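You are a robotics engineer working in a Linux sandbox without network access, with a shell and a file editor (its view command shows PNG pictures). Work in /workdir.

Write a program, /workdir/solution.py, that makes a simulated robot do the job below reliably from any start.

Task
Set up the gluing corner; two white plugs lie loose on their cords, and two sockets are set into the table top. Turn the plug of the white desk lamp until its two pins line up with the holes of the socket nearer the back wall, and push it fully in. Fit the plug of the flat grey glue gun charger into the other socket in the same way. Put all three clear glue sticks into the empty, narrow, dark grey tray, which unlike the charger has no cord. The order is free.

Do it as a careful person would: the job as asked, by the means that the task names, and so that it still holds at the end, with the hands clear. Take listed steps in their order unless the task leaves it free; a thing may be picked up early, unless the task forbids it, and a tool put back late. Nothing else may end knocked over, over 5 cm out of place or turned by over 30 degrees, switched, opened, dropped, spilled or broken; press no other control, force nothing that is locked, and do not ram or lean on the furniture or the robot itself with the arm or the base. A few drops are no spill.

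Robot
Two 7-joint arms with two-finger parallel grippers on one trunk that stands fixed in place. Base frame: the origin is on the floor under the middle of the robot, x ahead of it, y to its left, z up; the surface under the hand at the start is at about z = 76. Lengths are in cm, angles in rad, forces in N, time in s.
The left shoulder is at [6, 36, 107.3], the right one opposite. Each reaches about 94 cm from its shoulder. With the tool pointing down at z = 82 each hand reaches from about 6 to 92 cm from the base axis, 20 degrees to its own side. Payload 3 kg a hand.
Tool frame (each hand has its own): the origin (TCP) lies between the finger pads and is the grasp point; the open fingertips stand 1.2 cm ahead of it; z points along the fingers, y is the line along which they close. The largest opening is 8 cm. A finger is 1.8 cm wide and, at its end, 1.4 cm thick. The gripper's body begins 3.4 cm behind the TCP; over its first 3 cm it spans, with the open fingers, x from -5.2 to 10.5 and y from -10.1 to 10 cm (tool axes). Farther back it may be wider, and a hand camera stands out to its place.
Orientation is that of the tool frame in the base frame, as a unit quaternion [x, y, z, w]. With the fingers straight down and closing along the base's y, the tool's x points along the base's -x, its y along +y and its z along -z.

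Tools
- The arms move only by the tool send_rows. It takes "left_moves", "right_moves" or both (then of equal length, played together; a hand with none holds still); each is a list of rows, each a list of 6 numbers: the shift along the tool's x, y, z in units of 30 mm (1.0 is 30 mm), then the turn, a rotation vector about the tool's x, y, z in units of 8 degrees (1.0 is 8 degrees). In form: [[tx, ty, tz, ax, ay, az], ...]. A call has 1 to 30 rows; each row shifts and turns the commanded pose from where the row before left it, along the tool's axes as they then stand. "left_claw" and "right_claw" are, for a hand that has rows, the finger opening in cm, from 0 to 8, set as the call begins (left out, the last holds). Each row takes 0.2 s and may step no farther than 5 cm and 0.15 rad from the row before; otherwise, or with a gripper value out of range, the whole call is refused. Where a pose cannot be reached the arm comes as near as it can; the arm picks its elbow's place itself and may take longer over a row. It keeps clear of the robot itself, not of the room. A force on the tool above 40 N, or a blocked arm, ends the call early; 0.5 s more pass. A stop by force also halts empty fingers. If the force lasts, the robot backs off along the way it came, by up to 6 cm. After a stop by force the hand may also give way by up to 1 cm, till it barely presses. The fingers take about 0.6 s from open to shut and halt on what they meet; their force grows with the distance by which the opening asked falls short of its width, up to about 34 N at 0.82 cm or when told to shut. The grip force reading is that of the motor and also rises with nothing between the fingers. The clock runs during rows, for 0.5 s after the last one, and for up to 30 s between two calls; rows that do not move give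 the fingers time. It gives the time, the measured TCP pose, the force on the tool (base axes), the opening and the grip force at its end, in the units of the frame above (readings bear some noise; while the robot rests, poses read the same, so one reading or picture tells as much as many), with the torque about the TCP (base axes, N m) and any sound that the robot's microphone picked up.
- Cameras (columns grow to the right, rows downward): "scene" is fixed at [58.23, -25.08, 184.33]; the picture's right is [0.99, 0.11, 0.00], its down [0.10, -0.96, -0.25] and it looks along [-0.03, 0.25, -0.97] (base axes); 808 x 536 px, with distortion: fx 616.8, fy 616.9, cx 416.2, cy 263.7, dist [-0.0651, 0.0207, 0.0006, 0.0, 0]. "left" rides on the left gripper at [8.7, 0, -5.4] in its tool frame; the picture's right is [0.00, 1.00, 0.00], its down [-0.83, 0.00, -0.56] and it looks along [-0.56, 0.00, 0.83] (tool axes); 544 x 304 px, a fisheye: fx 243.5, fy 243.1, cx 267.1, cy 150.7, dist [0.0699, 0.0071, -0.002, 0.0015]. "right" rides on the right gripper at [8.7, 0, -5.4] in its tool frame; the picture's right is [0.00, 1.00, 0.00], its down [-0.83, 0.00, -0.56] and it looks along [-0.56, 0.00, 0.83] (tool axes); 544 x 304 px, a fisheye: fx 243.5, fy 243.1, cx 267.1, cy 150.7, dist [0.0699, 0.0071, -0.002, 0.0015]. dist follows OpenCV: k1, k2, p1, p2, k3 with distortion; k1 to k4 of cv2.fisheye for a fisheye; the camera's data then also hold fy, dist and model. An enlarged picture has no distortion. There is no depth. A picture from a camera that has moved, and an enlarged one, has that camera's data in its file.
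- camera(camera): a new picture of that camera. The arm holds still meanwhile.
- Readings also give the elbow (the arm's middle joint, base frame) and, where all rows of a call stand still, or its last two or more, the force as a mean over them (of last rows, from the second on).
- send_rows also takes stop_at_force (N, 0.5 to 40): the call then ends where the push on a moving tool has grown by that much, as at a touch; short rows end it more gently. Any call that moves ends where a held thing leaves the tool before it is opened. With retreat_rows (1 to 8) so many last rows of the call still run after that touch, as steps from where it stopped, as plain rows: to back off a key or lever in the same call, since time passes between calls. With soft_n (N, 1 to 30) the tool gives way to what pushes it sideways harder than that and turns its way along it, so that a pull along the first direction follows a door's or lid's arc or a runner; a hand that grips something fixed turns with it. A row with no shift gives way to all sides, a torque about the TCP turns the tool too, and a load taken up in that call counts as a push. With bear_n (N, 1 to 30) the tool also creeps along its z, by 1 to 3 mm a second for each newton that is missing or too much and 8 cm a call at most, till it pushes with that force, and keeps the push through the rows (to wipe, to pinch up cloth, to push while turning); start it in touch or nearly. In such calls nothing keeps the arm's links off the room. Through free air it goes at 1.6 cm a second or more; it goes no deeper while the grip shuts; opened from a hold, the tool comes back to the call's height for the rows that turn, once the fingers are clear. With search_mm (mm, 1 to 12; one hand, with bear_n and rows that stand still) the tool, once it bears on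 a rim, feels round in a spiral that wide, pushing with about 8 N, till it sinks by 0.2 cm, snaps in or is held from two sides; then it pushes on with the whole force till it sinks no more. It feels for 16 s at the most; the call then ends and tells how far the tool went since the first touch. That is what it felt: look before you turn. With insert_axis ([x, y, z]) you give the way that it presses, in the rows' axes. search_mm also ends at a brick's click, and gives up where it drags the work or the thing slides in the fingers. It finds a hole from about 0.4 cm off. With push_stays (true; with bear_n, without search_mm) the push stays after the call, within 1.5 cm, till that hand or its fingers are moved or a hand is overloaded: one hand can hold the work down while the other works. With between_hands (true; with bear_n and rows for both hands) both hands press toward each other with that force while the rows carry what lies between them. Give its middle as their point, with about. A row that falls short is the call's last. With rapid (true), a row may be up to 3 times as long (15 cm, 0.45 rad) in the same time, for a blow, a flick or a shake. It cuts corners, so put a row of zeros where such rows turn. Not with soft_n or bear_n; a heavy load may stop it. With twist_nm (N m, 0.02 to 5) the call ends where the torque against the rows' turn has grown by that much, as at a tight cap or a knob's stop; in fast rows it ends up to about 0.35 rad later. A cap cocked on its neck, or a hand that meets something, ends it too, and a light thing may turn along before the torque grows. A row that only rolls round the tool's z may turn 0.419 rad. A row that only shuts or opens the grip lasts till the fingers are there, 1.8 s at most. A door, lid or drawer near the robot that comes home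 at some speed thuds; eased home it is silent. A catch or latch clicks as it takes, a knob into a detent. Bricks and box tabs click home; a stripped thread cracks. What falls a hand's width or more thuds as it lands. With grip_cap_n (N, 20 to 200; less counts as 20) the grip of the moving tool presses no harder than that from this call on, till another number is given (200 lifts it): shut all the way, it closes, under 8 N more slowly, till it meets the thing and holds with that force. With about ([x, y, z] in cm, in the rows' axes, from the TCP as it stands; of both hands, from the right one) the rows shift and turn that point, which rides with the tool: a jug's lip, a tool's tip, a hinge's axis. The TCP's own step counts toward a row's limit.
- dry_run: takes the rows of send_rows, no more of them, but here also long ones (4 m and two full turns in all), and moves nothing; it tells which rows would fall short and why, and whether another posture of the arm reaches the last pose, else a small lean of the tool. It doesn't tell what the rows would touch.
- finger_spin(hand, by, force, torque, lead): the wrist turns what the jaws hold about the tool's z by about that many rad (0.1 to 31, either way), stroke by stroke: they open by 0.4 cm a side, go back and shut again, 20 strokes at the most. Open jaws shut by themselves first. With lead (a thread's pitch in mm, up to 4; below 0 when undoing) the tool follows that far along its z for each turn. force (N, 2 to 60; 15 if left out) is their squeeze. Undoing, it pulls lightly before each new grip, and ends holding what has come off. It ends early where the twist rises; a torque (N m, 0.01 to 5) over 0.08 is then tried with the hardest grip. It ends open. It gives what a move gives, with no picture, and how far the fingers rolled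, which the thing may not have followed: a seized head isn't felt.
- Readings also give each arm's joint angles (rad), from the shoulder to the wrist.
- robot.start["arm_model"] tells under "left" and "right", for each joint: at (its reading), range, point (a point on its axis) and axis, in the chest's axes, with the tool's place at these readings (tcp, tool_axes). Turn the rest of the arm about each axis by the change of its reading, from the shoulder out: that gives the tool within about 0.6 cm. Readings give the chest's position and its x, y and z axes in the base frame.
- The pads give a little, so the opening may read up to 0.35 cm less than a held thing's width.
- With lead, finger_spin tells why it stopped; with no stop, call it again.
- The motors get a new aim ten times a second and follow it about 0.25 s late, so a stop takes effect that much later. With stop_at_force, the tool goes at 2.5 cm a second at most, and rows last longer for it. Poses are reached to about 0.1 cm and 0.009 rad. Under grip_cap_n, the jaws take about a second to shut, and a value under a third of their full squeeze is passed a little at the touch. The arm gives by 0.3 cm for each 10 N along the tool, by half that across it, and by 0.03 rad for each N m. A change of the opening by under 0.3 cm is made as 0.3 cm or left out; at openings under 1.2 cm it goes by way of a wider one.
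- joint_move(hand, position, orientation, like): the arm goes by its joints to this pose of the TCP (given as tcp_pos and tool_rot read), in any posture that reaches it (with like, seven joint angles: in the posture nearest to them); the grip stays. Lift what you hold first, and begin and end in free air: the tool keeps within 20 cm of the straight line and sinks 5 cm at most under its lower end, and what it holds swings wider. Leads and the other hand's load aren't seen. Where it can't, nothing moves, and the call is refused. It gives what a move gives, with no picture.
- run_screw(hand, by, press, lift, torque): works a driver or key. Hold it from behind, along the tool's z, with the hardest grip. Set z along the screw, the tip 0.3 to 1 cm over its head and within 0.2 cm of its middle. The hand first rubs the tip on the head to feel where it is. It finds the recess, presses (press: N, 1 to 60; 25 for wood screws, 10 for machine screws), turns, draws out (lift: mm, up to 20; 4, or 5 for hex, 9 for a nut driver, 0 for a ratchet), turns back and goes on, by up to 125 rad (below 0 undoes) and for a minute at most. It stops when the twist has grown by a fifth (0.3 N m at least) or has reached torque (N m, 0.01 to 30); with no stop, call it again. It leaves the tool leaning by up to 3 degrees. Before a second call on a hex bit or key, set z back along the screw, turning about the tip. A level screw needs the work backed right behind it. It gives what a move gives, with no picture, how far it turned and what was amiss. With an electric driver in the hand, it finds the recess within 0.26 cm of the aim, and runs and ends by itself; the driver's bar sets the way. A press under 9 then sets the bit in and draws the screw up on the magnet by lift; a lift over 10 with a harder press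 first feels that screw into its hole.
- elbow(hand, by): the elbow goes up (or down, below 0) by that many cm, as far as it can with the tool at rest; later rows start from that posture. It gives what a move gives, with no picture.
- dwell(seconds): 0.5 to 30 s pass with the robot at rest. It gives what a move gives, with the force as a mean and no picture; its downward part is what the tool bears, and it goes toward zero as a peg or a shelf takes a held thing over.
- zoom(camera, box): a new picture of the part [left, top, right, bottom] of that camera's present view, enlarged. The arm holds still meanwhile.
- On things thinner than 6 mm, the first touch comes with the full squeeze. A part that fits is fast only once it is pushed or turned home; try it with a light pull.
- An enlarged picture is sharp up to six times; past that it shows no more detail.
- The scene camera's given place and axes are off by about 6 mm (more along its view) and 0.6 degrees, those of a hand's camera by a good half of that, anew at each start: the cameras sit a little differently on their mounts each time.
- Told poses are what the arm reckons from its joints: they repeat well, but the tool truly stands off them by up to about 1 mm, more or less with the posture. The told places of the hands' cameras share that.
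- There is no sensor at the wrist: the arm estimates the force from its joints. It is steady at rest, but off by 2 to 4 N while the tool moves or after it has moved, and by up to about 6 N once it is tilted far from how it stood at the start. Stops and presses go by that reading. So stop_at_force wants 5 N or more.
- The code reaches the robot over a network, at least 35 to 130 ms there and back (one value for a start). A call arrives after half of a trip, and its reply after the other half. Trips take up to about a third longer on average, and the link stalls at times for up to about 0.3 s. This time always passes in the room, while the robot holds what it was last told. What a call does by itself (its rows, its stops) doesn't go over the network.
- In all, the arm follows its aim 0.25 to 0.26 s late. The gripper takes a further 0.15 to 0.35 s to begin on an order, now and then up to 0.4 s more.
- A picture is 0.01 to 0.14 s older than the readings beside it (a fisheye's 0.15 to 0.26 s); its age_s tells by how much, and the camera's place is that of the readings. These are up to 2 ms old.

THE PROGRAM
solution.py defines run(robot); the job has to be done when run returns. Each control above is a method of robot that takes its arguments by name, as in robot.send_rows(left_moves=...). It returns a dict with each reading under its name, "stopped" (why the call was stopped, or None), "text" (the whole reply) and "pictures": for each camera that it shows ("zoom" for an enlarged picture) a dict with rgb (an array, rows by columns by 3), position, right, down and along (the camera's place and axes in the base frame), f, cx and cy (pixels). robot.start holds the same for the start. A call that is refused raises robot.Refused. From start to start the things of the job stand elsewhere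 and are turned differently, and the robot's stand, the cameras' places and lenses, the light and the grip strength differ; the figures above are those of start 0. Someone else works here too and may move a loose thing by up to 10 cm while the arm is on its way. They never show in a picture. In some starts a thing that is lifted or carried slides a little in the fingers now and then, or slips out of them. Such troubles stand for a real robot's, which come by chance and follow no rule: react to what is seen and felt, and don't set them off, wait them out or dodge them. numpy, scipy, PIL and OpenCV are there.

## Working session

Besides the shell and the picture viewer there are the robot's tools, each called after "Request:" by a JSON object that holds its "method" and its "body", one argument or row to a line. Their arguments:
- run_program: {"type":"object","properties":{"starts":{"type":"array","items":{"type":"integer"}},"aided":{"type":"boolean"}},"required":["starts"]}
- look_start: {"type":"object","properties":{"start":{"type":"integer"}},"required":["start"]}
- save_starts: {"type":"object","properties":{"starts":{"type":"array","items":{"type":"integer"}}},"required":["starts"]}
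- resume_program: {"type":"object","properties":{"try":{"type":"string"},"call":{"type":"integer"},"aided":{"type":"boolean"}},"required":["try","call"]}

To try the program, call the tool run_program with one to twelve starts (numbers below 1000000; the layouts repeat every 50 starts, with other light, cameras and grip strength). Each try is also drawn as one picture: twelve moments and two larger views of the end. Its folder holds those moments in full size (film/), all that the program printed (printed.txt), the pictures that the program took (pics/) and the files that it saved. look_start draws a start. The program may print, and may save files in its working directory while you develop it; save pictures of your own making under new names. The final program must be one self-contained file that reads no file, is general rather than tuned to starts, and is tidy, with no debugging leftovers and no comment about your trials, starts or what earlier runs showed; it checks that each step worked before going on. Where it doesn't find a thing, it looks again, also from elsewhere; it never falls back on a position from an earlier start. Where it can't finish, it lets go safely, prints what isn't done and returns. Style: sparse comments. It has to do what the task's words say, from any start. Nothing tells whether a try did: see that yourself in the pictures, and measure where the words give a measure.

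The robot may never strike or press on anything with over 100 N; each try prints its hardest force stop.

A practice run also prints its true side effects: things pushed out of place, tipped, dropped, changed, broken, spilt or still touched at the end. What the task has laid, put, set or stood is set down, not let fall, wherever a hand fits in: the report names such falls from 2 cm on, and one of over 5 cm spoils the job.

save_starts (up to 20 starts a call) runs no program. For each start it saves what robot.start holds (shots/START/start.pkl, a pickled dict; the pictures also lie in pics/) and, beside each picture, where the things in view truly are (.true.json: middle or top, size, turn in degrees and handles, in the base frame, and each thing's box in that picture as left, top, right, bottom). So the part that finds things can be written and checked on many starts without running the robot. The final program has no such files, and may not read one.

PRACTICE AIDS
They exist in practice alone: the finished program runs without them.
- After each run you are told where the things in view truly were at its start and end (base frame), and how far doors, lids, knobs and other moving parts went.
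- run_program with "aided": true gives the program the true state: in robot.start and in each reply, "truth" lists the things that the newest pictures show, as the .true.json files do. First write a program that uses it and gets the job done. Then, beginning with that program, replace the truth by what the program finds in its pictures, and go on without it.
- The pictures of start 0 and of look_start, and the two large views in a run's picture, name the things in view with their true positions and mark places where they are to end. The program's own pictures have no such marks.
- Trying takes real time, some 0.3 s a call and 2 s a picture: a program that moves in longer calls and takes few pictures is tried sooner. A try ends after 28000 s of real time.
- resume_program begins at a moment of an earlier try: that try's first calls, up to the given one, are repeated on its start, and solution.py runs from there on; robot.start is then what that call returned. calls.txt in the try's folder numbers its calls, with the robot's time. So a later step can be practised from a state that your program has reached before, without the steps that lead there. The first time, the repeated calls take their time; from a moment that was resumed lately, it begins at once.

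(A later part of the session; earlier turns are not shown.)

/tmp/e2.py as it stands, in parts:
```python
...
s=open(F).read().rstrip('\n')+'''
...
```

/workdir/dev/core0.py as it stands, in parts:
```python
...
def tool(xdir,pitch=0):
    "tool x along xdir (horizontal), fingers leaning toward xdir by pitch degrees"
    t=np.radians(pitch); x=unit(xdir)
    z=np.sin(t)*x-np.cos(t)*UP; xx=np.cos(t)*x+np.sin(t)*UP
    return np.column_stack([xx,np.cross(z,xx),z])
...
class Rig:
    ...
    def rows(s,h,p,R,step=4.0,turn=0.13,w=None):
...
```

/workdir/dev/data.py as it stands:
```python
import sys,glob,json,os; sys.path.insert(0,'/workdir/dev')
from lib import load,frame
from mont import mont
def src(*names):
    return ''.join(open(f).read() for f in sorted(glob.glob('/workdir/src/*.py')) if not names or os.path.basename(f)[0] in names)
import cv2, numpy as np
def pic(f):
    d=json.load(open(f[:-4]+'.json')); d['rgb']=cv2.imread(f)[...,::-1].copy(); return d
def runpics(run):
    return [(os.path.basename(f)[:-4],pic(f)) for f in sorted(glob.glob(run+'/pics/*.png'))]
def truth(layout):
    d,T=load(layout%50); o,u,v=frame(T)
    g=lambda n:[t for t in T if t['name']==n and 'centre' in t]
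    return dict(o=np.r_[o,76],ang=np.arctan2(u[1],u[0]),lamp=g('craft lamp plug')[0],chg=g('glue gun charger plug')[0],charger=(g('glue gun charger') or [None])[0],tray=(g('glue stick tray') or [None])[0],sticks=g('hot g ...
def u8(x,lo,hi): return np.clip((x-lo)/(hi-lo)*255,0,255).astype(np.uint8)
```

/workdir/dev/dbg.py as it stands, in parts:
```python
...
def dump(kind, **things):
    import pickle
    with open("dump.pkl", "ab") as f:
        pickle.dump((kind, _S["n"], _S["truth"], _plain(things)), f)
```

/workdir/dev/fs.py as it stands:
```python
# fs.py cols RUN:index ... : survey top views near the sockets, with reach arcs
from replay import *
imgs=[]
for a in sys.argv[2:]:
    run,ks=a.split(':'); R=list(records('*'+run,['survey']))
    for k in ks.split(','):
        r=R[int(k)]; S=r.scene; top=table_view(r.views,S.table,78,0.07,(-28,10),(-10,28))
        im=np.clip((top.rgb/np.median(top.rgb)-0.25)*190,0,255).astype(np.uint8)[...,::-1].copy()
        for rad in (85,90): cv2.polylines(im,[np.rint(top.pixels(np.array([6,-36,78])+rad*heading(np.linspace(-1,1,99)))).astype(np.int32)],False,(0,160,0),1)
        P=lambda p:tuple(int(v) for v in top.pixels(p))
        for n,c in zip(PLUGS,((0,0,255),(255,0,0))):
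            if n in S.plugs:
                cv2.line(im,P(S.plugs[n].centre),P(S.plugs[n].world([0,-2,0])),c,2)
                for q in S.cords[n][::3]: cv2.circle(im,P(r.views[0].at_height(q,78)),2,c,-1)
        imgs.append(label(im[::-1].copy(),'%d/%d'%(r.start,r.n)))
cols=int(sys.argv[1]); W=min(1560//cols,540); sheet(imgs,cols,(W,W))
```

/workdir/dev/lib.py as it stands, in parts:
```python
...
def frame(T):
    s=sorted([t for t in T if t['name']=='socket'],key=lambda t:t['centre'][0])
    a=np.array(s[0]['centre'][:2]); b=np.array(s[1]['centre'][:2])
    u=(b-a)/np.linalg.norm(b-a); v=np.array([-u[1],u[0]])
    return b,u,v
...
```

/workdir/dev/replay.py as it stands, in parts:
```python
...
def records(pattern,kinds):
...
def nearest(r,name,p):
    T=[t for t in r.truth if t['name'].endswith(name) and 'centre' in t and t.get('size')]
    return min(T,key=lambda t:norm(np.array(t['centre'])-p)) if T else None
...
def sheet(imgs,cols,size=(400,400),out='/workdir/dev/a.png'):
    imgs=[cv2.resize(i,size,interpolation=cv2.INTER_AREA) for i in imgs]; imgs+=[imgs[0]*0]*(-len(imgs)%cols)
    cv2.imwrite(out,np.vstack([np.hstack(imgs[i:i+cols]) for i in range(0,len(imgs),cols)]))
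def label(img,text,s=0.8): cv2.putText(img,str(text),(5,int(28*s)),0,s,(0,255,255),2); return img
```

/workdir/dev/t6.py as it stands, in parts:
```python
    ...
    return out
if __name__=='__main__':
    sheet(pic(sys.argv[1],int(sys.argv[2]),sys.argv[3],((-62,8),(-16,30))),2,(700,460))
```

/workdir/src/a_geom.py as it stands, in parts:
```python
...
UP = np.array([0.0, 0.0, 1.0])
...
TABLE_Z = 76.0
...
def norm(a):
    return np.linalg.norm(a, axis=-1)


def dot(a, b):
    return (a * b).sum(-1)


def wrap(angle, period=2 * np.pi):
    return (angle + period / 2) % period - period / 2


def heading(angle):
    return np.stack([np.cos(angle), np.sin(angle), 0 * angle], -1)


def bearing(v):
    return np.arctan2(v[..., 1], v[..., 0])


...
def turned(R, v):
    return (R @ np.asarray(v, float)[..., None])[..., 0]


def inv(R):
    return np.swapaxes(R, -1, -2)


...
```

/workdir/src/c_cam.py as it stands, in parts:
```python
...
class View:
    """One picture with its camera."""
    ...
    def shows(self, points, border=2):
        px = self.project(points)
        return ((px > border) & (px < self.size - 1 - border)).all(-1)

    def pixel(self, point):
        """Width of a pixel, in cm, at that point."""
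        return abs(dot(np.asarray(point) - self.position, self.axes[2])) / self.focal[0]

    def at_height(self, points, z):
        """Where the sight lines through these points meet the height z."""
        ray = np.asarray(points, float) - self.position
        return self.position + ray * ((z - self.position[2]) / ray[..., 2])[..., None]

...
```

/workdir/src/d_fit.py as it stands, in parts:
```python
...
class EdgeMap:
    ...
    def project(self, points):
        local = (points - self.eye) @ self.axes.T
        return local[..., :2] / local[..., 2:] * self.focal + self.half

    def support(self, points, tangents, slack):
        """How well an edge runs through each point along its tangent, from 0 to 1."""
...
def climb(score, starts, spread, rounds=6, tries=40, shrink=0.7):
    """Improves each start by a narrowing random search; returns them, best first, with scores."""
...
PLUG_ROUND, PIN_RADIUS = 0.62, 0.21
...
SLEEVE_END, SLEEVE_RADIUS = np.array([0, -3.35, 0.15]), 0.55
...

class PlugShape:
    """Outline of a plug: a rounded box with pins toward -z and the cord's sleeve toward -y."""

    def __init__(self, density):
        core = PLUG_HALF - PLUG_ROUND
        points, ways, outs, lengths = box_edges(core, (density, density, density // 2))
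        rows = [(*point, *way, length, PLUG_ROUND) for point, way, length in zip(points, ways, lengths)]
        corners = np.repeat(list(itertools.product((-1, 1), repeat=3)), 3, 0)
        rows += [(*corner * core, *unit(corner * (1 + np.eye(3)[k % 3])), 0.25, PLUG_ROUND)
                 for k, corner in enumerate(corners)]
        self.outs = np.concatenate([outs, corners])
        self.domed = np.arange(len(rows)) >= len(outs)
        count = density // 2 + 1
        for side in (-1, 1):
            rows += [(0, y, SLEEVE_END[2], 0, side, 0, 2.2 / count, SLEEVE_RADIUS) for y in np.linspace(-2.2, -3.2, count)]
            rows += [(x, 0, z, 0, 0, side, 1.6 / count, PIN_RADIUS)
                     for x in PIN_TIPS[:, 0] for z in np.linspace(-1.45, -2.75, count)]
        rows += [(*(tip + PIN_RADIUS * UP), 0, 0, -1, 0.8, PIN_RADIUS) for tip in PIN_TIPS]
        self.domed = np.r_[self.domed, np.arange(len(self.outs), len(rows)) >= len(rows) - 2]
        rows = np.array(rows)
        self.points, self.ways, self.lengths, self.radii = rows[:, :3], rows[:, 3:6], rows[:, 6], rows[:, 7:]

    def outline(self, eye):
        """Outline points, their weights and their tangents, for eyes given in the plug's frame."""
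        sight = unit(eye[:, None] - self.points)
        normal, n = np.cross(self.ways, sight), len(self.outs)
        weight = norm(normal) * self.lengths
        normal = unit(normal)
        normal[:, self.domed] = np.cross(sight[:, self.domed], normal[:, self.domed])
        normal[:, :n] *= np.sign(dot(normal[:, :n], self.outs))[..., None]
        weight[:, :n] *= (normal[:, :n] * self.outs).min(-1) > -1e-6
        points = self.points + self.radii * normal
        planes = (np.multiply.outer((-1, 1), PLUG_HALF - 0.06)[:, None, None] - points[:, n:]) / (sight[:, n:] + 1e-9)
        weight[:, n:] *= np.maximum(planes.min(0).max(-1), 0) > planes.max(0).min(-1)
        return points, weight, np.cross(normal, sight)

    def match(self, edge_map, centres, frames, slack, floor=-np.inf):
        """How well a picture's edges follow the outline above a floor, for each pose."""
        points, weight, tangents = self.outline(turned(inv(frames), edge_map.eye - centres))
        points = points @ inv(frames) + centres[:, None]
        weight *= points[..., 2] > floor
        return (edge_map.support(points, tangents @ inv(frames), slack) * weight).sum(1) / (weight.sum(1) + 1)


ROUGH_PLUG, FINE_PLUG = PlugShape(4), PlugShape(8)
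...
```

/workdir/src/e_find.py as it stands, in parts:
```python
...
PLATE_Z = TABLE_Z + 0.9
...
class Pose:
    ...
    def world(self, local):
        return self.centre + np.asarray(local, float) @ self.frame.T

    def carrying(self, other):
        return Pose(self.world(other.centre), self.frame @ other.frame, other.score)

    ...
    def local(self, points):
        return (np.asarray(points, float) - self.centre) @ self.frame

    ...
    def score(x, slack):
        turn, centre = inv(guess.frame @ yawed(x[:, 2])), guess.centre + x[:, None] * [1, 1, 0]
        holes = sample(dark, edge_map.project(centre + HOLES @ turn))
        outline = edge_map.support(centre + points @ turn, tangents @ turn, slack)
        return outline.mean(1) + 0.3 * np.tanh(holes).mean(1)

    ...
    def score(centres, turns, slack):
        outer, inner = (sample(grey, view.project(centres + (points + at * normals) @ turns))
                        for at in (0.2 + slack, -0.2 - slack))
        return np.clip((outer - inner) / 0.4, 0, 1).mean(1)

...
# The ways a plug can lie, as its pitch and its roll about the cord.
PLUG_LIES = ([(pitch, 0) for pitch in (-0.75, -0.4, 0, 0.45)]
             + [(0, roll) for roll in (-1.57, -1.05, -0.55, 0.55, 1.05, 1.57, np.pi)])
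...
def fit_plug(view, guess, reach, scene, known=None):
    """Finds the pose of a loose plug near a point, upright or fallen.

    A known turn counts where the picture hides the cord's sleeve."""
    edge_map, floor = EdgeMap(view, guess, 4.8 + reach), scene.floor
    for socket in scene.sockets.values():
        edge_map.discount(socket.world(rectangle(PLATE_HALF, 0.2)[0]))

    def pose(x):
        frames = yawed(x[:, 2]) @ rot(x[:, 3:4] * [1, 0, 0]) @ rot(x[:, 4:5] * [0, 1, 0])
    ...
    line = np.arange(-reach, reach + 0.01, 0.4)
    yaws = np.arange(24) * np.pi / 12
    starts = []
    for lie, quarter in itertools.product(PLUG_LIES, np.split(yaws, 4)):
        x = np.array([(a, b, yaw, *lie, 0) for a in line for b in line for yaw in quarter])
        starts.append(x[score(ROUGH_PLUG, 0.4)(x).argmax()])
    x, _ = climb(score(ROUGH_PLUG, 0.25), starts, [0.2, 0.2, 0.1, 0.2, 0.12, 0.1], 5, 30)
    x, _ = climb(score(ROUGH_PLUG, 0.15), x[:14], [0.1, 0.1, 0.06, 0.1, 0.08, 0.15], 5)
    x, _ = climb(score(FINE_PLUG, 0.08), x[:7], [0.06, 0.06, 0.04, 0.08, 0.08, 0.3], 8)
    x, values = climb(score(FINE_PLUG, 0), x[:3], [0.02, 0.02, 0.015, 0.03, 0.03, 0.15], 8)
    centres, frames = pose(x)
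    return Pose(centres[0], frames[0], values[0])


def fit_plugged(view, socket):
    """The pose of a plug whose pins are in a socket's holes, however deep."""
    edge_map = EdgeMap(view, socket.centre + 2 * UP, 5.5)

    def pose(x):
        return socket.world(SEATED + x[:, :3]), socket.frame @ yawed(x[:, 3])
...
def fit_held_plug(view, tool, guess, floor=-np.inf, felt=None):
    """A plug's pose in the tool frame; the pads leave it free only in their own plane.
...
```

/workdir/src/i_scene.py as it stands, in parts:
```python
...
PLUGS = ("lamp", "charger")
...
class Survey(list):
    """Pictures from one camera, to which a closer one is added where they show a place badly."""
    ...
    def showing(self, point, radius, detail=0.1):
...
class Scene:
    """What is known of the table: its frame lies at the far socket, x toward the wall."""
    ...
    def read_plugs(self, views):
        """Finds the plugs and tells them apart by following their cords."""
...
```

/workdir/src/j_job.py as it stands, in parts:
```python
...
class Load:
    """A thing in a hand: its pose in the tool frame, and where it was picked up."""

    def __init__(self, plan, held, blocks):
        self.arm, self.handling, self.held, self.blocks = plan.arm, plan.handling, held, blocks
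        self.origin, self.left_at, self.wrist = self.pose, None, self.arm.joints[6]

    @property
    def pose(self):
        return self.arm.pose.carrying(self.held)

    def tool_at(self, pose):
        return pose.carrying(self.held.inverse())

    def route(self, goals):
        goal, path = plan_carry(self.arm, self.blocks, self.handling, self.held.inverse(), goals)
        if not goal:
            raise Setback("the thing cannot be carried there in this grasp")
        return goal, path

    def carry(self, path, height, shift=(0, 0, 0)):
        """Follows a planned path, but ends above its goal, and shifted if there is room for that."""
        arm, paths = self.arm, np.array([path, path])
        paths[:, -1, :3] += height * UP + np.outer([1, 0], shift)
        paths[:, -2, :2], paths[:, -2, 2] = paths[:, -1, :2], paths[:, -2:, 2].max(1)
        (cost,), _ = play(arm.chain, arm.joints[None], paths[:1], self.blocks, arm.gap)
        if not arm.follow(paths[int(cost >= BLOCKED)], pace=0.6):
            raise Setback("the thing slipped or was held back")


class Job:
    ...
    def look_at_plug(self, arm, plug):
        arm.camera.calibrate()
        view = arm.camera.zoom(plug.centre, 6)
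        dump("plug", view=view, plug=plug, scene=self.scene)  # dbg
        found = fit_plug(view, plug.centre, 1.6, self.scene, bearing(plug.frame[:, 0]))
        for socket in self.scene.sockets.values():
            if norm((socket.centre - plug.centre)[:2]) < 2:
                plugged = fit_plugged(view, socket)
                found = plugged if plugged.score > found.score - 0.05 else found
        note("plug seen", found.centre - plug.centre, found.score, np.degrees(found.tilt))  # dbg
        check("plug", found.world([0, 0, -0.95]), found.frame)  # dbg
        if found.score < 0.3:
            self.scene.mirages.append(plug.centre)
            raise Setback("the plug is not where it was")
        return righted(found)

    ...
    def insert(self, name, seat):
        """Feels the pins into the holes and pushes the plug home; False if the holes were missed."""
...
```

```bash
cd /workdir && rm -rf dev/src_bak_043 && cp -r src dev/src_bak_043 && grep -n "frame\[:, 0\])" src/*.py | cut -c1-170; cat > dev/t10.py <<'E'
from replay import *
for r in records('041_start356',['plug','survey']):
    t=[t for t in r.truth if t['name'].endswith('lamp plug')]
    if t: print(r.kind,r.n,{k:v for k,v in t[0].items() if k not in('name','box','size')})
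E
cd dev && python3 t10.py | cut -c1-220
```

```text
src/e_find.py:130:    return TopView(views, [*table.centre[:2], z], bearing(table.frame[:, 0]), along, across, step)
src/e_find.py:204:    top = TopView([view], charger.centre, bearing(charger.frame[:, 0]), (-4, 4), (-2, 2), 0.05)
src/e_find.py:368:    top = TopView([view], guess.centre, bearing(guess.frame[:, 0]), (-9, 9.01), (-3, 3.01), step)
src/h_plan.py:118:    turns = both_ways(bearing(pose.frame[:, 0]) - bearing(thing.frame[:, 0]))
src/i_scene.py:28:    return box_distance(((points - pose.centre) @ yawed(bearing(pose.frame[:, 0])))[..., :2], half[:2])
src/i_scene.py:129:        note("lamps", [(self.table.local(l.centre).round(1).tolist(), round(np.degrees(bearing(self.table.frame.T @ l.frame[:, 0]))), l.score) for l in
src/j_job.py:185:        found = fit_plug(view, plug.centre, 1.6, self.scene, bearing(plug.frame[:, 0]))
src/j_job.py:306:            turn = ending.turn - wrap(bearing(plug.frame[:, 0]) - bearing(ending.start.frame[:, 0]))
src/j_job.py:415:            length, turn = norm(bit.centre - pivot), wrap(bearing(way) - bearing(bit.frame[:, 0]))
survey 17 {'centre': [86.2, -32.2, 77.8], 'yaw': 141.0, 'tilt': 34, 'foot_top_z': [74.9, 80.7]}
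plug 19 {'centre': [86.2, -32.2, 77.8], 'yaw': 141.0, 'tilt': 34, 'foot_top_z': [74.9, 80.7]}
survey 53 {'centre': [87.5, -34.1, 77.6], 'yaw': 134.0, 'tilt': 45, 'foot_top_z': [74.7, 80.5]}
plug 55 {'centre': [87.5, -34.1, 77.6], 'yaw': 134.0, 'tilt': 45, 'foot_top_z': [74.7, 80.5]}
survey 70 {'centre': [87.4, -34.1, 77.9], 'yaw': 136.0, 'tilt': 57, 'foot_top_z': [75.0, 80.8]}
plug 99 {'centre': [87.4, -34.1, 77.9], 'yaw': 136.0, 'tilt': 57, 'foot_top_z': [75.0, 80.8]}
survey 108 {'centre': [87.4, -34.1, 77.9], 'yaw': 136.0, 'tilt': 57, 'foot_top_z': [75.0, 80.8]}
plug 128 {'centre': [87.4, -34.1, 77.9], 'yaw': 136.0, 'tilt': 57, 'foot_top_z': [75.0, 80.8]}
survey 142 {'centre': [87.4, -34.1, 77.9], 'yaw': 136.0, 'tilt': 57, 'foot_top_z': [75.0, 80.8]}
plug 169 {'centre': [87.4, -34.1, 77.9], 'yaw': 136.0, 'tilt': 57, 'foot_top_z': [75.0, 80.8]}
survey 178 {'centre': [87.4, -34.1, 77.9], 'yaw': 136.0, 'tilt': 57, 'foot_top_z': [75.0, 80.8]}
plug 180 {'centre': [87.4, -34.1, 77.9], 'yaw': 136.0, 'tilt': 57, 'foot_top_z': [75.0, 80.8]}
survey 189 {'centre': [87.4, -34.1, 77.9], 'yaw': 136.0, 'tilt': 57, 'foot_top_z': [75.0, 80.8]}
plug 209 {'centre': [87.4, -34.1, 77.9], 'yaw': 136.0, 'tilt': 57, 'foot_top_z': [75.0, 80.8]}
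survey 218 {'centre': [87.4, -34.1, 77.9], 'yaw': 136.0, 'tilt': 57, 'foot_top_z': [75.0, 80.8]}
```

```bash
cd /workdir/dev && python3 fs.py 3 041_start356:0,1,2,3,4,5
```

```text
(no output)
```

View /workdir/dev/a.png

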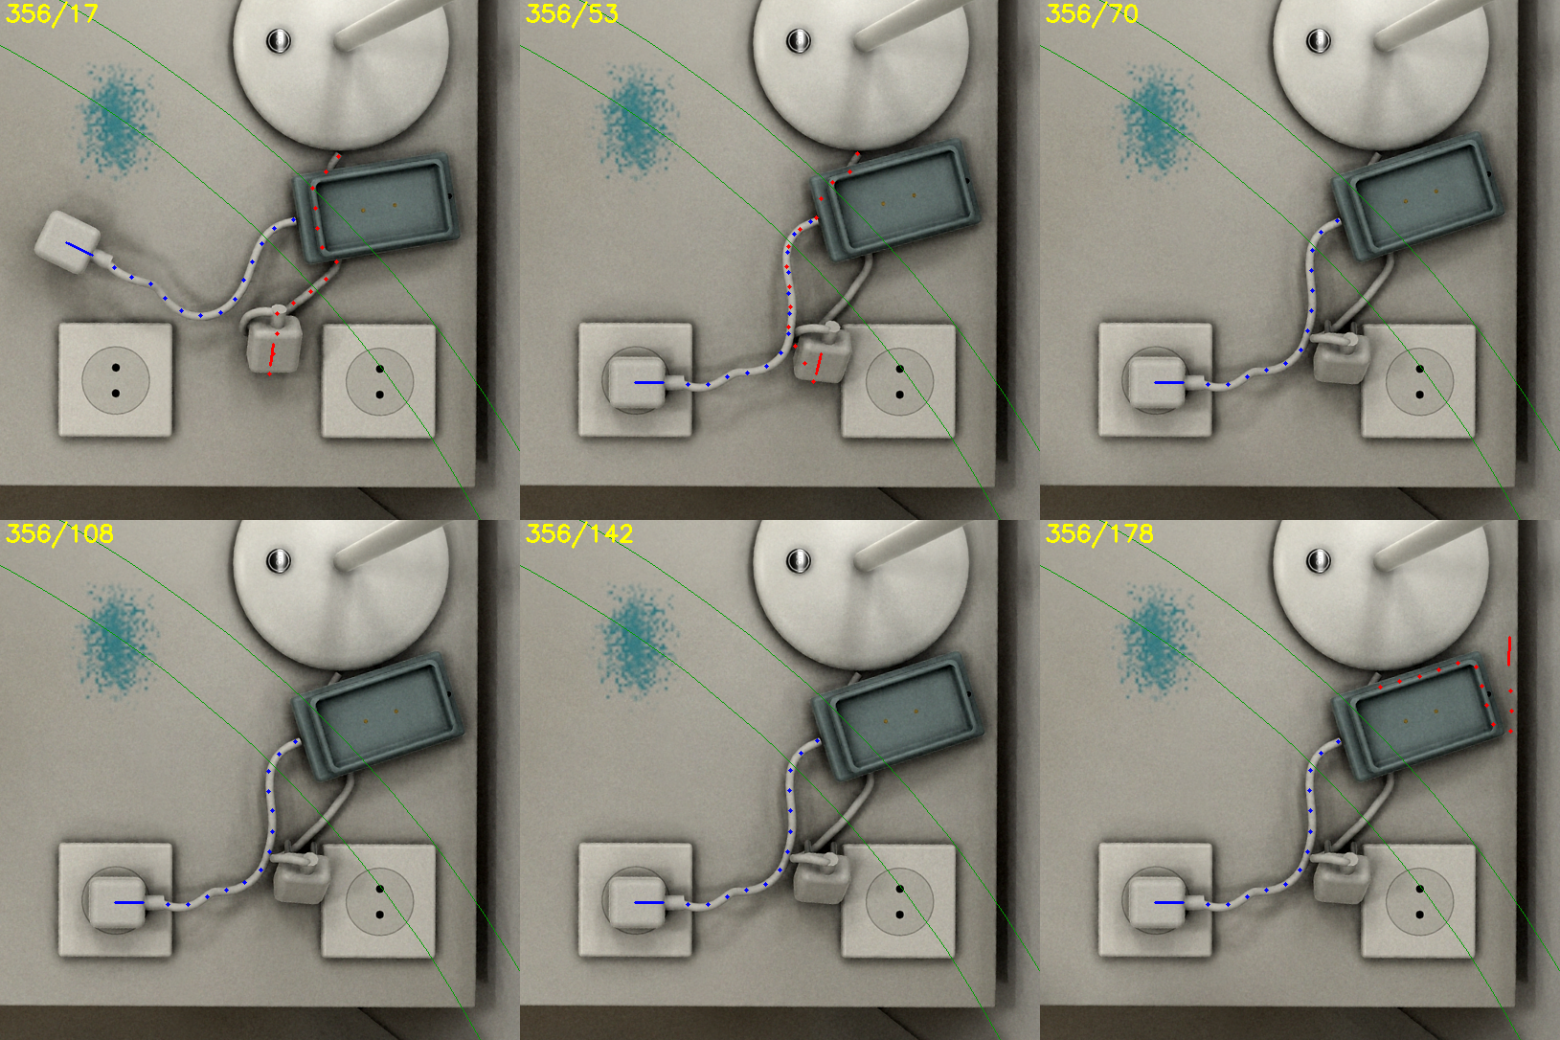

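```bash
cd /workdir/dev && cat > mkset.py <<'E'
# mkset.py PATTERN: keep plug views with truth in dev/plugset
from replay import *
os.makedirs('plugset',exist_ok=True)
for run in sorted(glob.glob('/workdir/runs/'+sys.argv[1])):
    name=os.path.basename(run); seen=set()
    if not glob.glob(run+'/pics/*.png'): continue
    for r in records(name,['plug','survey']):
        for t in r.truth:
            if not t['name'].endswith('plug') or 'centre' not in t or not t.get('size'): continue
            c=np.array(t['centre'])
            if t['centre'][2]<77.45 and t['tilt']<5: continue
            key=(r.kind,tuple(np.round(c/0.5)),round(t['yaw']/10))
            if key in seen: continue
            if r.kind=='plug':
                if norm(r.plug.centre-c)>3: continue
                view,guess=r.view,r.plug.centre
            else:
                view=Survey(None,r.views).showing(c,4); guess=view.at_height(c+0.95*np.cos(np.radians(t['tilt']))*UP,TABLE_Z+3.3)
                near=[p for p in r.scene.plugs.values() if norm(p.centre-c)<2.5]
                if near: guess=view.at_height(near[0].centre,TABLE_Z+3.3)
                if not view.shows(c): continue
            seen.add(key); S=r.scene
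            pickle.dump(dict(view={k:v for k,v in vars(view).items() if k!='cache'},guess=guess,t=t,kind=r.kind,table=(S.table.centre,S.table.frame)),open('plugset/%s_%d_%s.pkl'%(name,r.n,t['name'][0]),'wb'))
E
python3 mkset.py '0*' ; ls plugset | wc -l; du -sh plugset; ls plugset | cut -d_ -f1,2 | uniq -c | tr '\n' ' ' | tr -s ' '; df -h /workdir | tail -1
```

```text
354
381M	plugset
 6 022_start443 4 023_start301 6 023_start302 4 023_start303 4 023_start304 13 023_start305 10 023_start306 8 023_start307 5 023_start309 23 023_start320 4 023_start327 3 023_start332 6 023_start348 6 024_start400 8 025_start408 4 025_start410 8 025_start412 6 025_start413 4 025_start414 4 025_start418 4 025_start419 4 025_start424 5 025_start429 4 025_start446 4 025_start447 3 025_start449 10 028_start411 9 028_start432 1 029_start432 6 031_start302 12 031_start309 5 031_start408 7 031_start418 6 031_start429 12 031_start449 14 034_start418 1 035_start309 1 036_start309 1 037_start309 1 038_start309 10 039_start305 5 040_start305 6 041_start356 6 041_start359 7 041_start368 17 041_start370 10 041_start382 17 041_start388 11 041_start391 12 041_start393 4 041_start399 3 042_start305 /dev/vda        252G  4.9G   77G   6% /
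```

```bash
cd /workdir/dev && cat > t_set.py <<'E'
# t_set.py TAG [show]: fit all of plugset
import os; os.environ['OMP_NUM_THREADS']='1'
from replay import *
from multiprocessing import Pool
cv2.setNumThreads(1)
def load(f):
    d=types.SimpleNamespace(**pickle.load(open(f,'rb'))); v=View.__new__(View); vars(v).update(d.view); v.cache={}; d.view=v; d.scene=Scene(Pose(*d.table)); return d
def judge(d,f):
    t=d.t; e=f.world([0,0,-0.95])-t['centre']; y=abs(wrap(np.degrees(bearing(f.frame[:,0]))-t['yaw'],360))
    return norm(e[:2]),e[2],y,np.degrees(f.tilt)-t['tilt']
def one(name):
    d=load(name); f=fit_plug(d.view,d.guess,1.6 if d.kind=='plug' else 0.8,d.scene)
    return (name,d.kind,d.t['tilt'],f.score,*judge(d,f),f.centre,f.frame)
def good(o): return o[4]<1.0 and abs(o[7])<22 and (o[6]<25 or o[2]>65)
if __name__=='__main__':
    tag=sys.argv[1]
    if len(sys.argv)==2:
        t=time.time()
        with Pool(2) as p: O=p.map(one,sorted(glob.glob('plugset/*')),4)
        pickle.dump(O,open('res_%s.pkl'%tag,'wb')); print('time',time.time()-t)
    O=pickle.load(open('res_%s.pkl'%tag,'rb'))
    for kind in ('survey','plug'):
        for lo,hi in ((0,25),(25,65),(65,200)):
            X=[o for o in O if o[1]==kind and lo<=o[2]<hi]; G=[o for o in X if good(o)]; B=[o for o in X if not good(o)]
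            print(kind,lo,'good %d/%d'%(len(G),len(X)),'score',np.percentile([o[3] for o in G],[0,10,50]),'err',np.median([o[4:8] for o in G],0)[0].round(2),'flips',sum(o[6]>150 for o in B))
    if len(sys.argv)>2:
        B=[o for o in O if not good(o) and o[1]==sys.argv[2]][int(sys.argv[3]) if len(sys.argv)>3 else 0:][:30]; I=[]
        for o in B:
            d=load(o[0]); v=d.view; c=v.project(d.guess); h=6/v.pixel(d.guess); s=130/h
            im=cv2.warpAffine(v.rgb,np.array([[s,0,130-s*c[0]],[0,s,130-s*c[1]]]),(260,260),flags=cv2.INTER_AREA)
            im=np.clip((im/np.median(im)-0.25)*190,0,255).astype(np.uint8)[...,::-1].copy(); f=Pose(o[8],o[9])
            pts,w=FINE_PLUG.outline(f.local(v.position)[None])[:2]
            for p in (v.project(f.world(pts[0][w[0]>0]))-c)*s+130: cv2.circle(im,(int(p[0]),int(p[1])),1,(0,0,255),-1)
            I.append(label(im,'%s %.2f t%d/%d y%d'%(o[0][8:-4].replace('start',''),o[3],o[2]+o[7],o[2],o[6]),0.42))
        sheet(I,6,(260,260))
E
python3 t_set.py base
```

```text
time 134.8697052001953
survey 0 good 142/146 score [0.37 0.43 0.52] err 0.23 flips 1
survey 25 good 27/46 score [0.29 0.35 0.52] err 0.21 flips 16
survey 65 good 6/6 score [0.28 0.32 0.4 ] err 0.17 flips 0
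plug 0 good 110/122 score [0.26 0.34 0.5 ] err 0.14 flips 8
plug 25 good 26/29 score [0.31 0.35 0.46] err 0.19 flips 3
plug 65 good 5/5 score [0.3  0.3  0.33] err 0.35 flips 0
```

```bash
cd /workdir/dev && python3 t_set.py base survey >/dev/null
```

```text
(no output)
```

View /workdir/dev/a.png

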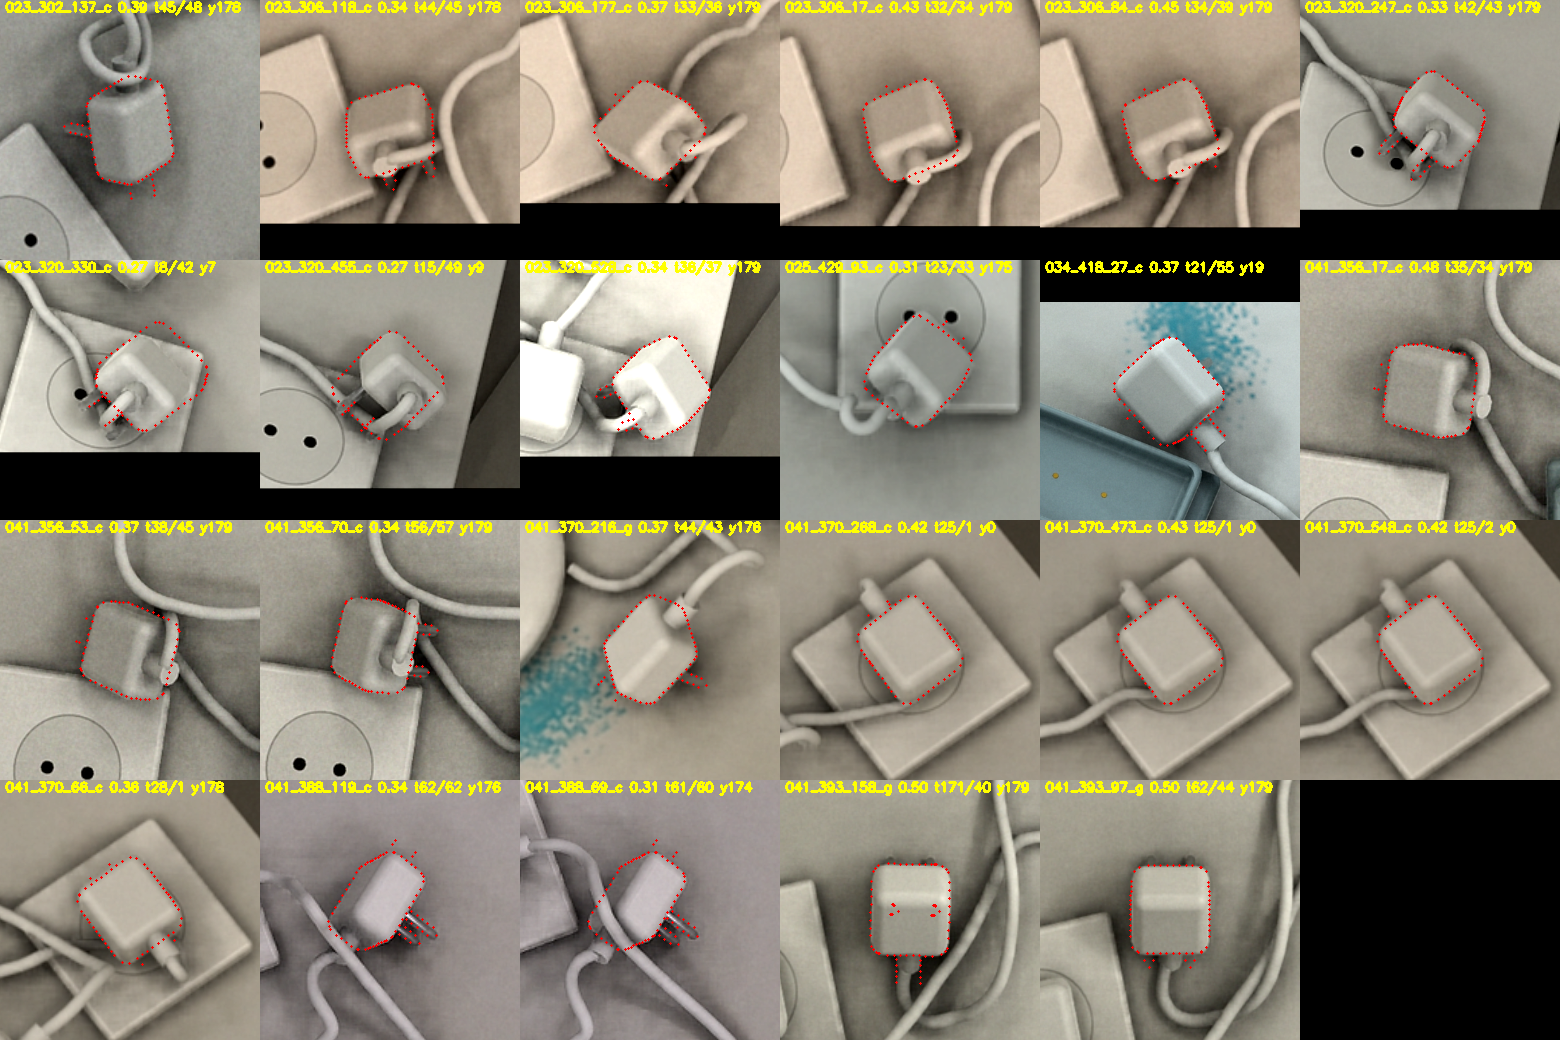

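```bash
cd /workdir && python3 - <<'E'
import sys; sys.path.insert(0,'dev'); from ed import *
sub(E,'''    @property
    def tilt(self):''','''    @property
    def yaw(self):
        return bearing(self.frame[:, 1]) - np.pi / 2

    @property
    def tilt(self):''')
import re
for p in (E,H,I,J):
    s=open(p).read(); s=re.sub(r'bearing\(([a-z.]+)\.frame\[:, 0\]\)',r'\1.yaw',s); open(p,'w').write(s)
sub(D,'''        rows += [(*(tip + PIN_RADIUS * UP)''','''        for x, z, _ in heading(np.linspace(0, 2 * np.pi, density, endpoint=False)):
            rows.append((*SLEEVE_END + SLEEVE_RADIUS * np.array([x, 0, z]), -z, 0, x, RIMW / density, 0))
        rows += [(*(tip + PIN_RADIUS * UP)''')
sub(D,'''.sum(1) / (weight.sum(1) + 1)''','''.sum(1) / (KA * weight.sum(1) + KB)''')
sub(D,'class PlugShape:','import os\nRIMW, KA, KB = eval(os.environ.get("K", "2.5, 0.5, 10.2"))\nclass PlugShape:')
sub(E,'(-0.75, -0.4, 0, 0.45)]','(-1.15, -0.75, -0.4, 0, 0.45, 0.85)]')
sub(E,'''    x, _ = climb(score(FINE_PLUG, 0.08), x[:7],''','''    x = np.concatenate([x[:6], x[:3] * [1, 1, 1, -1, -1, 1] + [0, 0, np.pi, 0, 0, 0]])
    x, _ = climb(score(FINE_PLUG, 0.08), x,''')
sub(E,'climb(score(FINE_PLUG, 0), x[:3], [0.02, 0.02, 0.015','climb(score(FINE_PLUG, 0), x[:5], [0.02, 0.02, 0.015')
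E
cd dev; K="2.5,0.5,10.2" python3 t_set.py a;  K="0.01,0.5,9.8" python3 t_set.py b; K="2.5,0.3,14" python3 t_set.py c
```

```text
time 162.0321216583252
survey 0 good 142/146 score [0.33 0.39 0.5 ] err 0.24 flips 0
survey 25 good 35/46 score [0.32 0.34 0.45] err 0.21 flips 8
survey 65 good 6/6 score [0.31 0.35 0.45] err 0.15 flips 0
plug 0 good 110/122 score [0.26 0.34 0.47] err 0.14 flips 9
plug 25 good 28/29 score [0.34 0.35 0.44] err 0.18 flips 0
plug 65 good 5/5 score [0.26 0.3  0.36] err 0.43 flips 0
time 168.80202054977417
survey 0 good 144/146 score [0.35 0.4  0.52] err 0.25 flips 0
survey 25 good 31/46 score [0.34 0.41 0.51] err 0.24 flips 13
survey 65 good 6/6 score [0.32 0.36 0.46] err 0.17 flips 0
plug 0 good 110/122 score [0.26 0.35 0.49] err 0.15 flips 7
plug 25 good 27/29 score [0.34 0.37 0.47] err 0.19 flips 1
plug 65 good 5/5 score [0.27 0.3  0.36] err 0.4 flips 0
time 166.22628045082092
survey 0 good 143/146 score [0.33 0.39 0.5 ] err 0.24 flips 2
survey 25 good 41/46 score [0.29 0.34 0.44] err 0.22 flips 4
survey 65 good 6/6 score [0.33 0.37 0.47] err 0.14 flips 0
plug 0 good 111/122 score [0.25 0.32 0.47] err 0.15 flips 9
plug 25 good 26/29 score [0.34 0.36 0.44] err 0.18 flips 2
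plug 65 good 5/5 score [0.29 0.32 0.39] err 0.37 flips 0
```

```bash
cd /workdir/dev && sed -i 's/and o\[1\]==sys.argv\[2\]\]/and sys.argv[2] in (o[1],"all")]/' t_set.py && K="2.5,0.5,10.2" python3 t_set.py a all >/dev/null
```

```text
(no output)
```

View /workdir/dev/a.png

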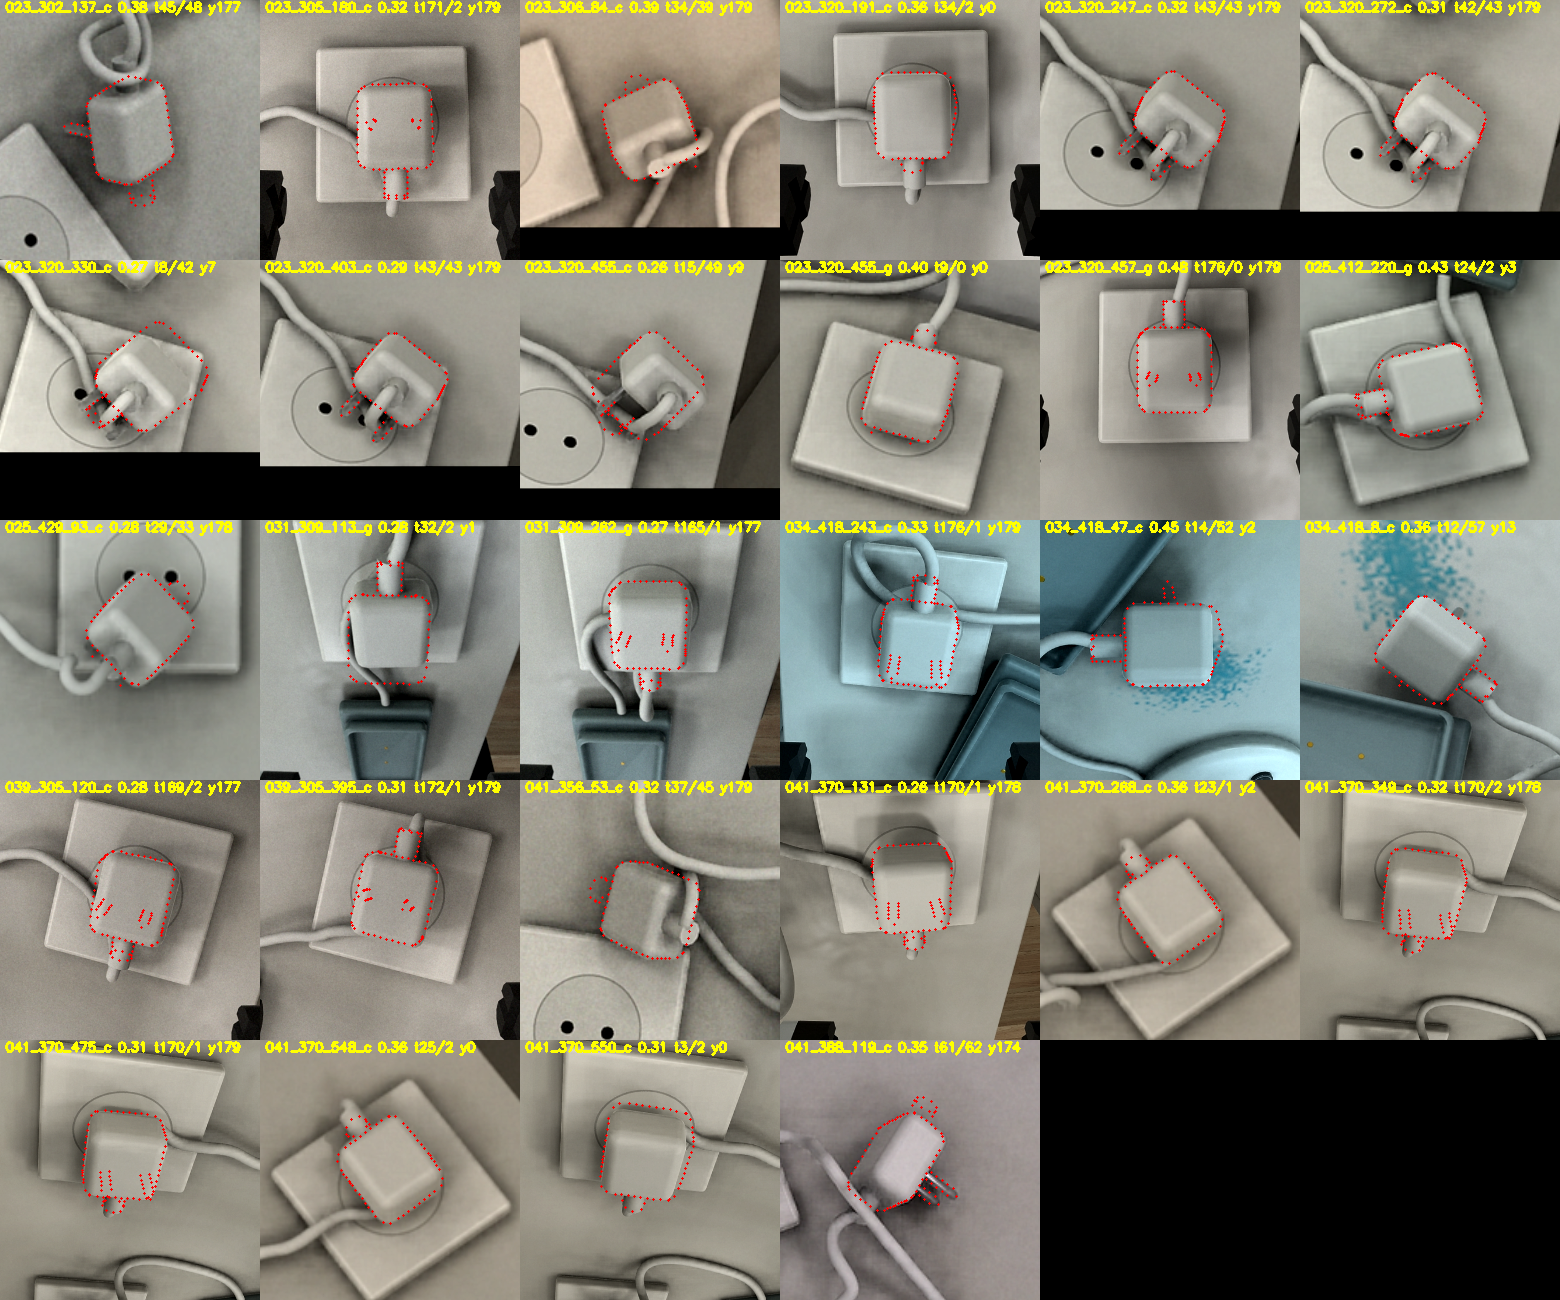

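```bash
cd /workdir && python3 - <<'E'
import sys; sys.path.insert(0,'dev'); from ed import *
sub(D,'''        weight[:, n:] *= np.maximum(planes.min(0).max(-1), 0) > planes.max(0).min(-1)
        return points, weight, np.cross(normal, sight)''','''        enter, leave = planes.min(0).max(-1), planes.max(0).min(-1)
        weight[:, n:] *= np.maximum(enter, 0) > leave
        faint = dot(weight[:, n:], (enter < leave) & (self.points[n:, 1] < 0))
        return points, weight, np.cross(normal, sight), weight.sum(1) - KF * faint''')
sub(D,'"""Outline points, their weights and their tangents, for eyes given in the plug\'s frame."""','"""For eyes in the plug\'s frame: outline points, weights, tangents and the length that should stand out."""')
sub(D,'''        points, weight, tangents = self.outline(turned(inv(frames), edge_map.eye - centres))
        points = points @ inv(frames) + centres[:, None]
        weight *= points[..., 2] > floor
        return (edge_map.support(points, tangents @ inv(frames), slack) * weight).sum(1) / (KA * weight.sum(1) + KB)''','''        points, weight, tangents, length = self.outline(turned(inv(frames), edge_map.eye - centres))
        points = points @ inv(frames) + centres[:, None]
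        sunk = weight * (points[..., 2] < floor)
        return dot(edge_map.support(points, tangents @ inv(frames), slack), weight - sunk) / (KA * (length - sunk.sum(1)) + KB)''')
sub(D,'RIMW, KA, KB = eval(os.environ.get("K", "2.5, 0.5, 10.2"))','RIMW, KA, KB, KF = eval(os.environ.get("K", "2.5, 0.5, 10.2, 0.7"))')
sub(E,'''    centres, frames = pose(x)
    return Pose(centres[0], frames[0], values[0])


def fit_plugged''','''    centres, frames = pose(x)
    found = Pose(centres[0], frames[0], values[0])
    for socket in scene.sockets.values():
        if norm((view.at_height(found.centre, PLATE_Z + 2) - socket.centre)[:2]) < 1.5:
            return max(found, fit_plugged(view, socket), key=lambda plug: plug.score - 0.05 * (plug is found))
    return found


def fit_plugged''')
sub(E,'"""Finds the pose of a loose plug near a point, upright or fallen.','"""Finds the pose of a plug near a point: upright, fallen or standing in a socket.')
sub(J,'''        for socket in self.scene.sockets.values():
            if norm((socket.centre - plug.centre)[:2]) < 2:
                plugged = fit_plugged(view, socket)
                found = plugged if plugged.score > found.score - 0.05 else found
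''','')
E
cd dev; K="2.5,0.5,10.2,0.7" python3 t_set.py a;  K="1.5,0.65,7,0.9" python3 t_set.py b; K="2.5,0.8,4.5,0.9" python3 t_set.py c
```

```text
time 181.64598512649536
survey 0 good 144/146 score [0.31 0.41 0.5 ] err 0.19 flips 0
survey 25 good 43/46 score [0.3  0.34 0.43] err 0.22 flips 0
survey 65 good 6/6 score [0.31 0.35 0.45] err 0.15 flips 0
plug 0 good 121/122 score [0.29 0.38 0.47] err 0.12 flips 1
plug 25 good 25/29 score [0.34 0.36 0.45] err 0.18 flips 3
plug 65 good 4/5 score [0.37 0.38 0.38] err 0.29 flips 0
time 188.99875235557556
survey 0 good 142/146 score [0.36 0.43 0.52] err 0.17 flips 0
survey 25 good 43/46 score [0.33 0.36 0.44] err 0.21 flips 1
survey 65 good 6/6 score [0.3  0.35 0.44] err 0.18 flips 0
plug 0 good 122/122 score [0.3  0.39 0.49] err 0.12 flips 0
plug 25 good 23/29 score [0.35 0.37 0.46] err 0.19 flips 5
plug 65 good 4/5 score [0.38 0.38 0.39] err 0.37 flips 0
time 190.52906370162964
survey 0 good 143/146 score [0.36 0.42 0.5 ] err 0.17 flips 0
survey 25 good 43/46 score [0.33 0.34 0.43] err 0.21 flips 1
survey 65 good 6/6 score [0.28 0.32 0.41] err 0.15 flips 0
plug 0 good 122/122 score [0.3  0.38 0.48] err 0.13 flips 0
plug 25 good 23/29 score [0.34 0.36 0.44] err 0.18 flips 5
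plug 65 good 4/5 score [0.37 0.37 0.38] err 0.34 flips 0
```

```bash
cd /workdir/dev && cat > t_held2.py <<'E'
import os; os.environ['OMP_NUM_THREADS']='1'
from replay import *
from multiprocessing import Pool
cv2.setNumThreads(1)
def one(run):
    out=[]
    for r in records(run,['held']):
        f=r.tool.carrying(fit_held_plug(r.view,r.tool,r.held,r.floor,r.felt)); t=nearest(r,'plug',f.centre)
        if t and norm(t['centre']-f.centre)<3: out.append((*(f.world([0,0,-0.95])-t['centre']),np.degrees(f.tilt)-t['tilt'],f.score))
    return out
runs=[os.path.basename(p) for p in sorted(glob.glob('/workdir/runs/025*')+glob.glob('/workdir/runs/031*')+glob.glob('/workdir/runs/041*'))]
with Pool(2) as p: O=np.array(sum(p.map(one,runs,1),[]))
print(len(O),'xy',np.percentile(norm(O[:,:2]),[50,90,97]),'z',np.percentile(abs(O[:,2]),[50,90,97]),'tilt',np.percentile(abs(O[:,3]),[50,90,97]),'score',np.percentile(O[:,4],[1,10,50]))
E
K="0.001,1,1,0" python3 t_held2.py; K="2.5,0.5,10.2,0.6" python3 t_held2.py;  K="2.5,1,1,0.6" python3 t_held2.py
```

```text
377 xy [0.08 0.16 0.24] z [0.05 0.13 0.25] tilt [0.71 2.61 4.19] score [0.2  0.39 0.47]
377 xy [0.08 0.16 0.24] z [0.05 0.12 0.19] tilt [0.71 2.76 4.47] score [0.19 0.36 0.44]
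377 xy [0.08 0.16 0.25] z [0.05 0.12 0.26] tilt [0.73 2.68 4.37] score [0.19 0.39 0.46]
```

```bash
cd /workdir && python3 - <<'E'
import sys; sys.path.insert(0,'dev'); from ed import *
sub(D,'import os\nRIMW, KA, KB, KF = eval(os.environ.get("K", "2.5, 0.5, 10.2, 0.7"))\n','')
sub(D,'RIMW','2.5'); sub(D,'KF','0.65')
sub(D,'''        return dot(edge_map.support(points, tangents @ inv(frames), slack), weight - sunk) / (KA * (length - sunk.sum(1)) + KB)''','''        followed = dot(edge_map.support(points, tangents @ inv(frames), slack), weight - sunk)
        return 2 * followed / (length - sunk.sum(1) + 19)''')
E
cd dev; cat > t_read.py <<'E'
import os; os.environ['OMP_NUM_THREADS']='1'
from replay import *
from multiprocessing import Pool
cv2.setNumThreads(1)
def one(run):
    out=[]; prev=None
    for k,r in enumerate(records(run,['survey'])):
        S=r.scene; T={n:nearest(r,n+' plug',np.zeros(3)) for n in PLUGS}
        if not all(T.values()): continue
        key=[t['centre'] for t in T.values()]
        if prev and np.abs(np.array(key)-prev[0]).max()<0.5: continue
        if any(norm(S.homes[n].centre-T[n]['centre'])>3 for n in S.homes): continue
        S.plugs=dict(prev[1]) if prev else {}; S.plugs.update(S.homes); S.mirages=[]
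        ch=nearest(r,'charger',np.zeros(3)); had=len(S.homes)
        views=Survey(None,r.views); S.read_plugs(views)
        res={n:(n in S.plugs and norm((S.plugs[n].centre-T[n]['centre'])[:2])<2) for n in PLUGS}
        cy=abs(wrap(np.degrees(S.devices['charger'].yaw)-ch['yaw'],360)) if ch and 'charger' in S.devices else -1
        out.append((run,k,all(res.values()) and len(S.homes)==had,{n:(bool(v),n in S.plugs) for n,v in res.items()},round(cy),[fit_plugged(views.showing(S.sockets[n].centre,5),S.sockets[n]).score for n in S.homes]))
        prev=key,{n:p for n,p in S.plugs.items() if res[n]}
    return out
runs=[os.path.basename(p) for p in sorted(glob.glob('/workdir/runs/'+(sys.argv[1] if len(sys.argv)>1 else '0*'))) if glob.glob(p+'/pics/*.png')]
with Pool(2) as p: O=sum(p.map(one,runs,1),[])
print(len(O),sum(o[2] for o in O),'seated',np.percentile(sum([o[5] for o in O],[]),[0,5,50]),collections.Counter(round(o[4]/90) for o in O))
m=collections.Counter(round(o[4]/90) for o in O).most_common(1)[0][0]
for o in O:
    if not o[2] or round(o[4]/90)!=m or o[4]<0: print(o[:5])
E
time python3 t_read.py
```

```text
Still running in the background as job /tmp/bash_jobs.1000/7eaa90e4269d (pid 7804).
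```

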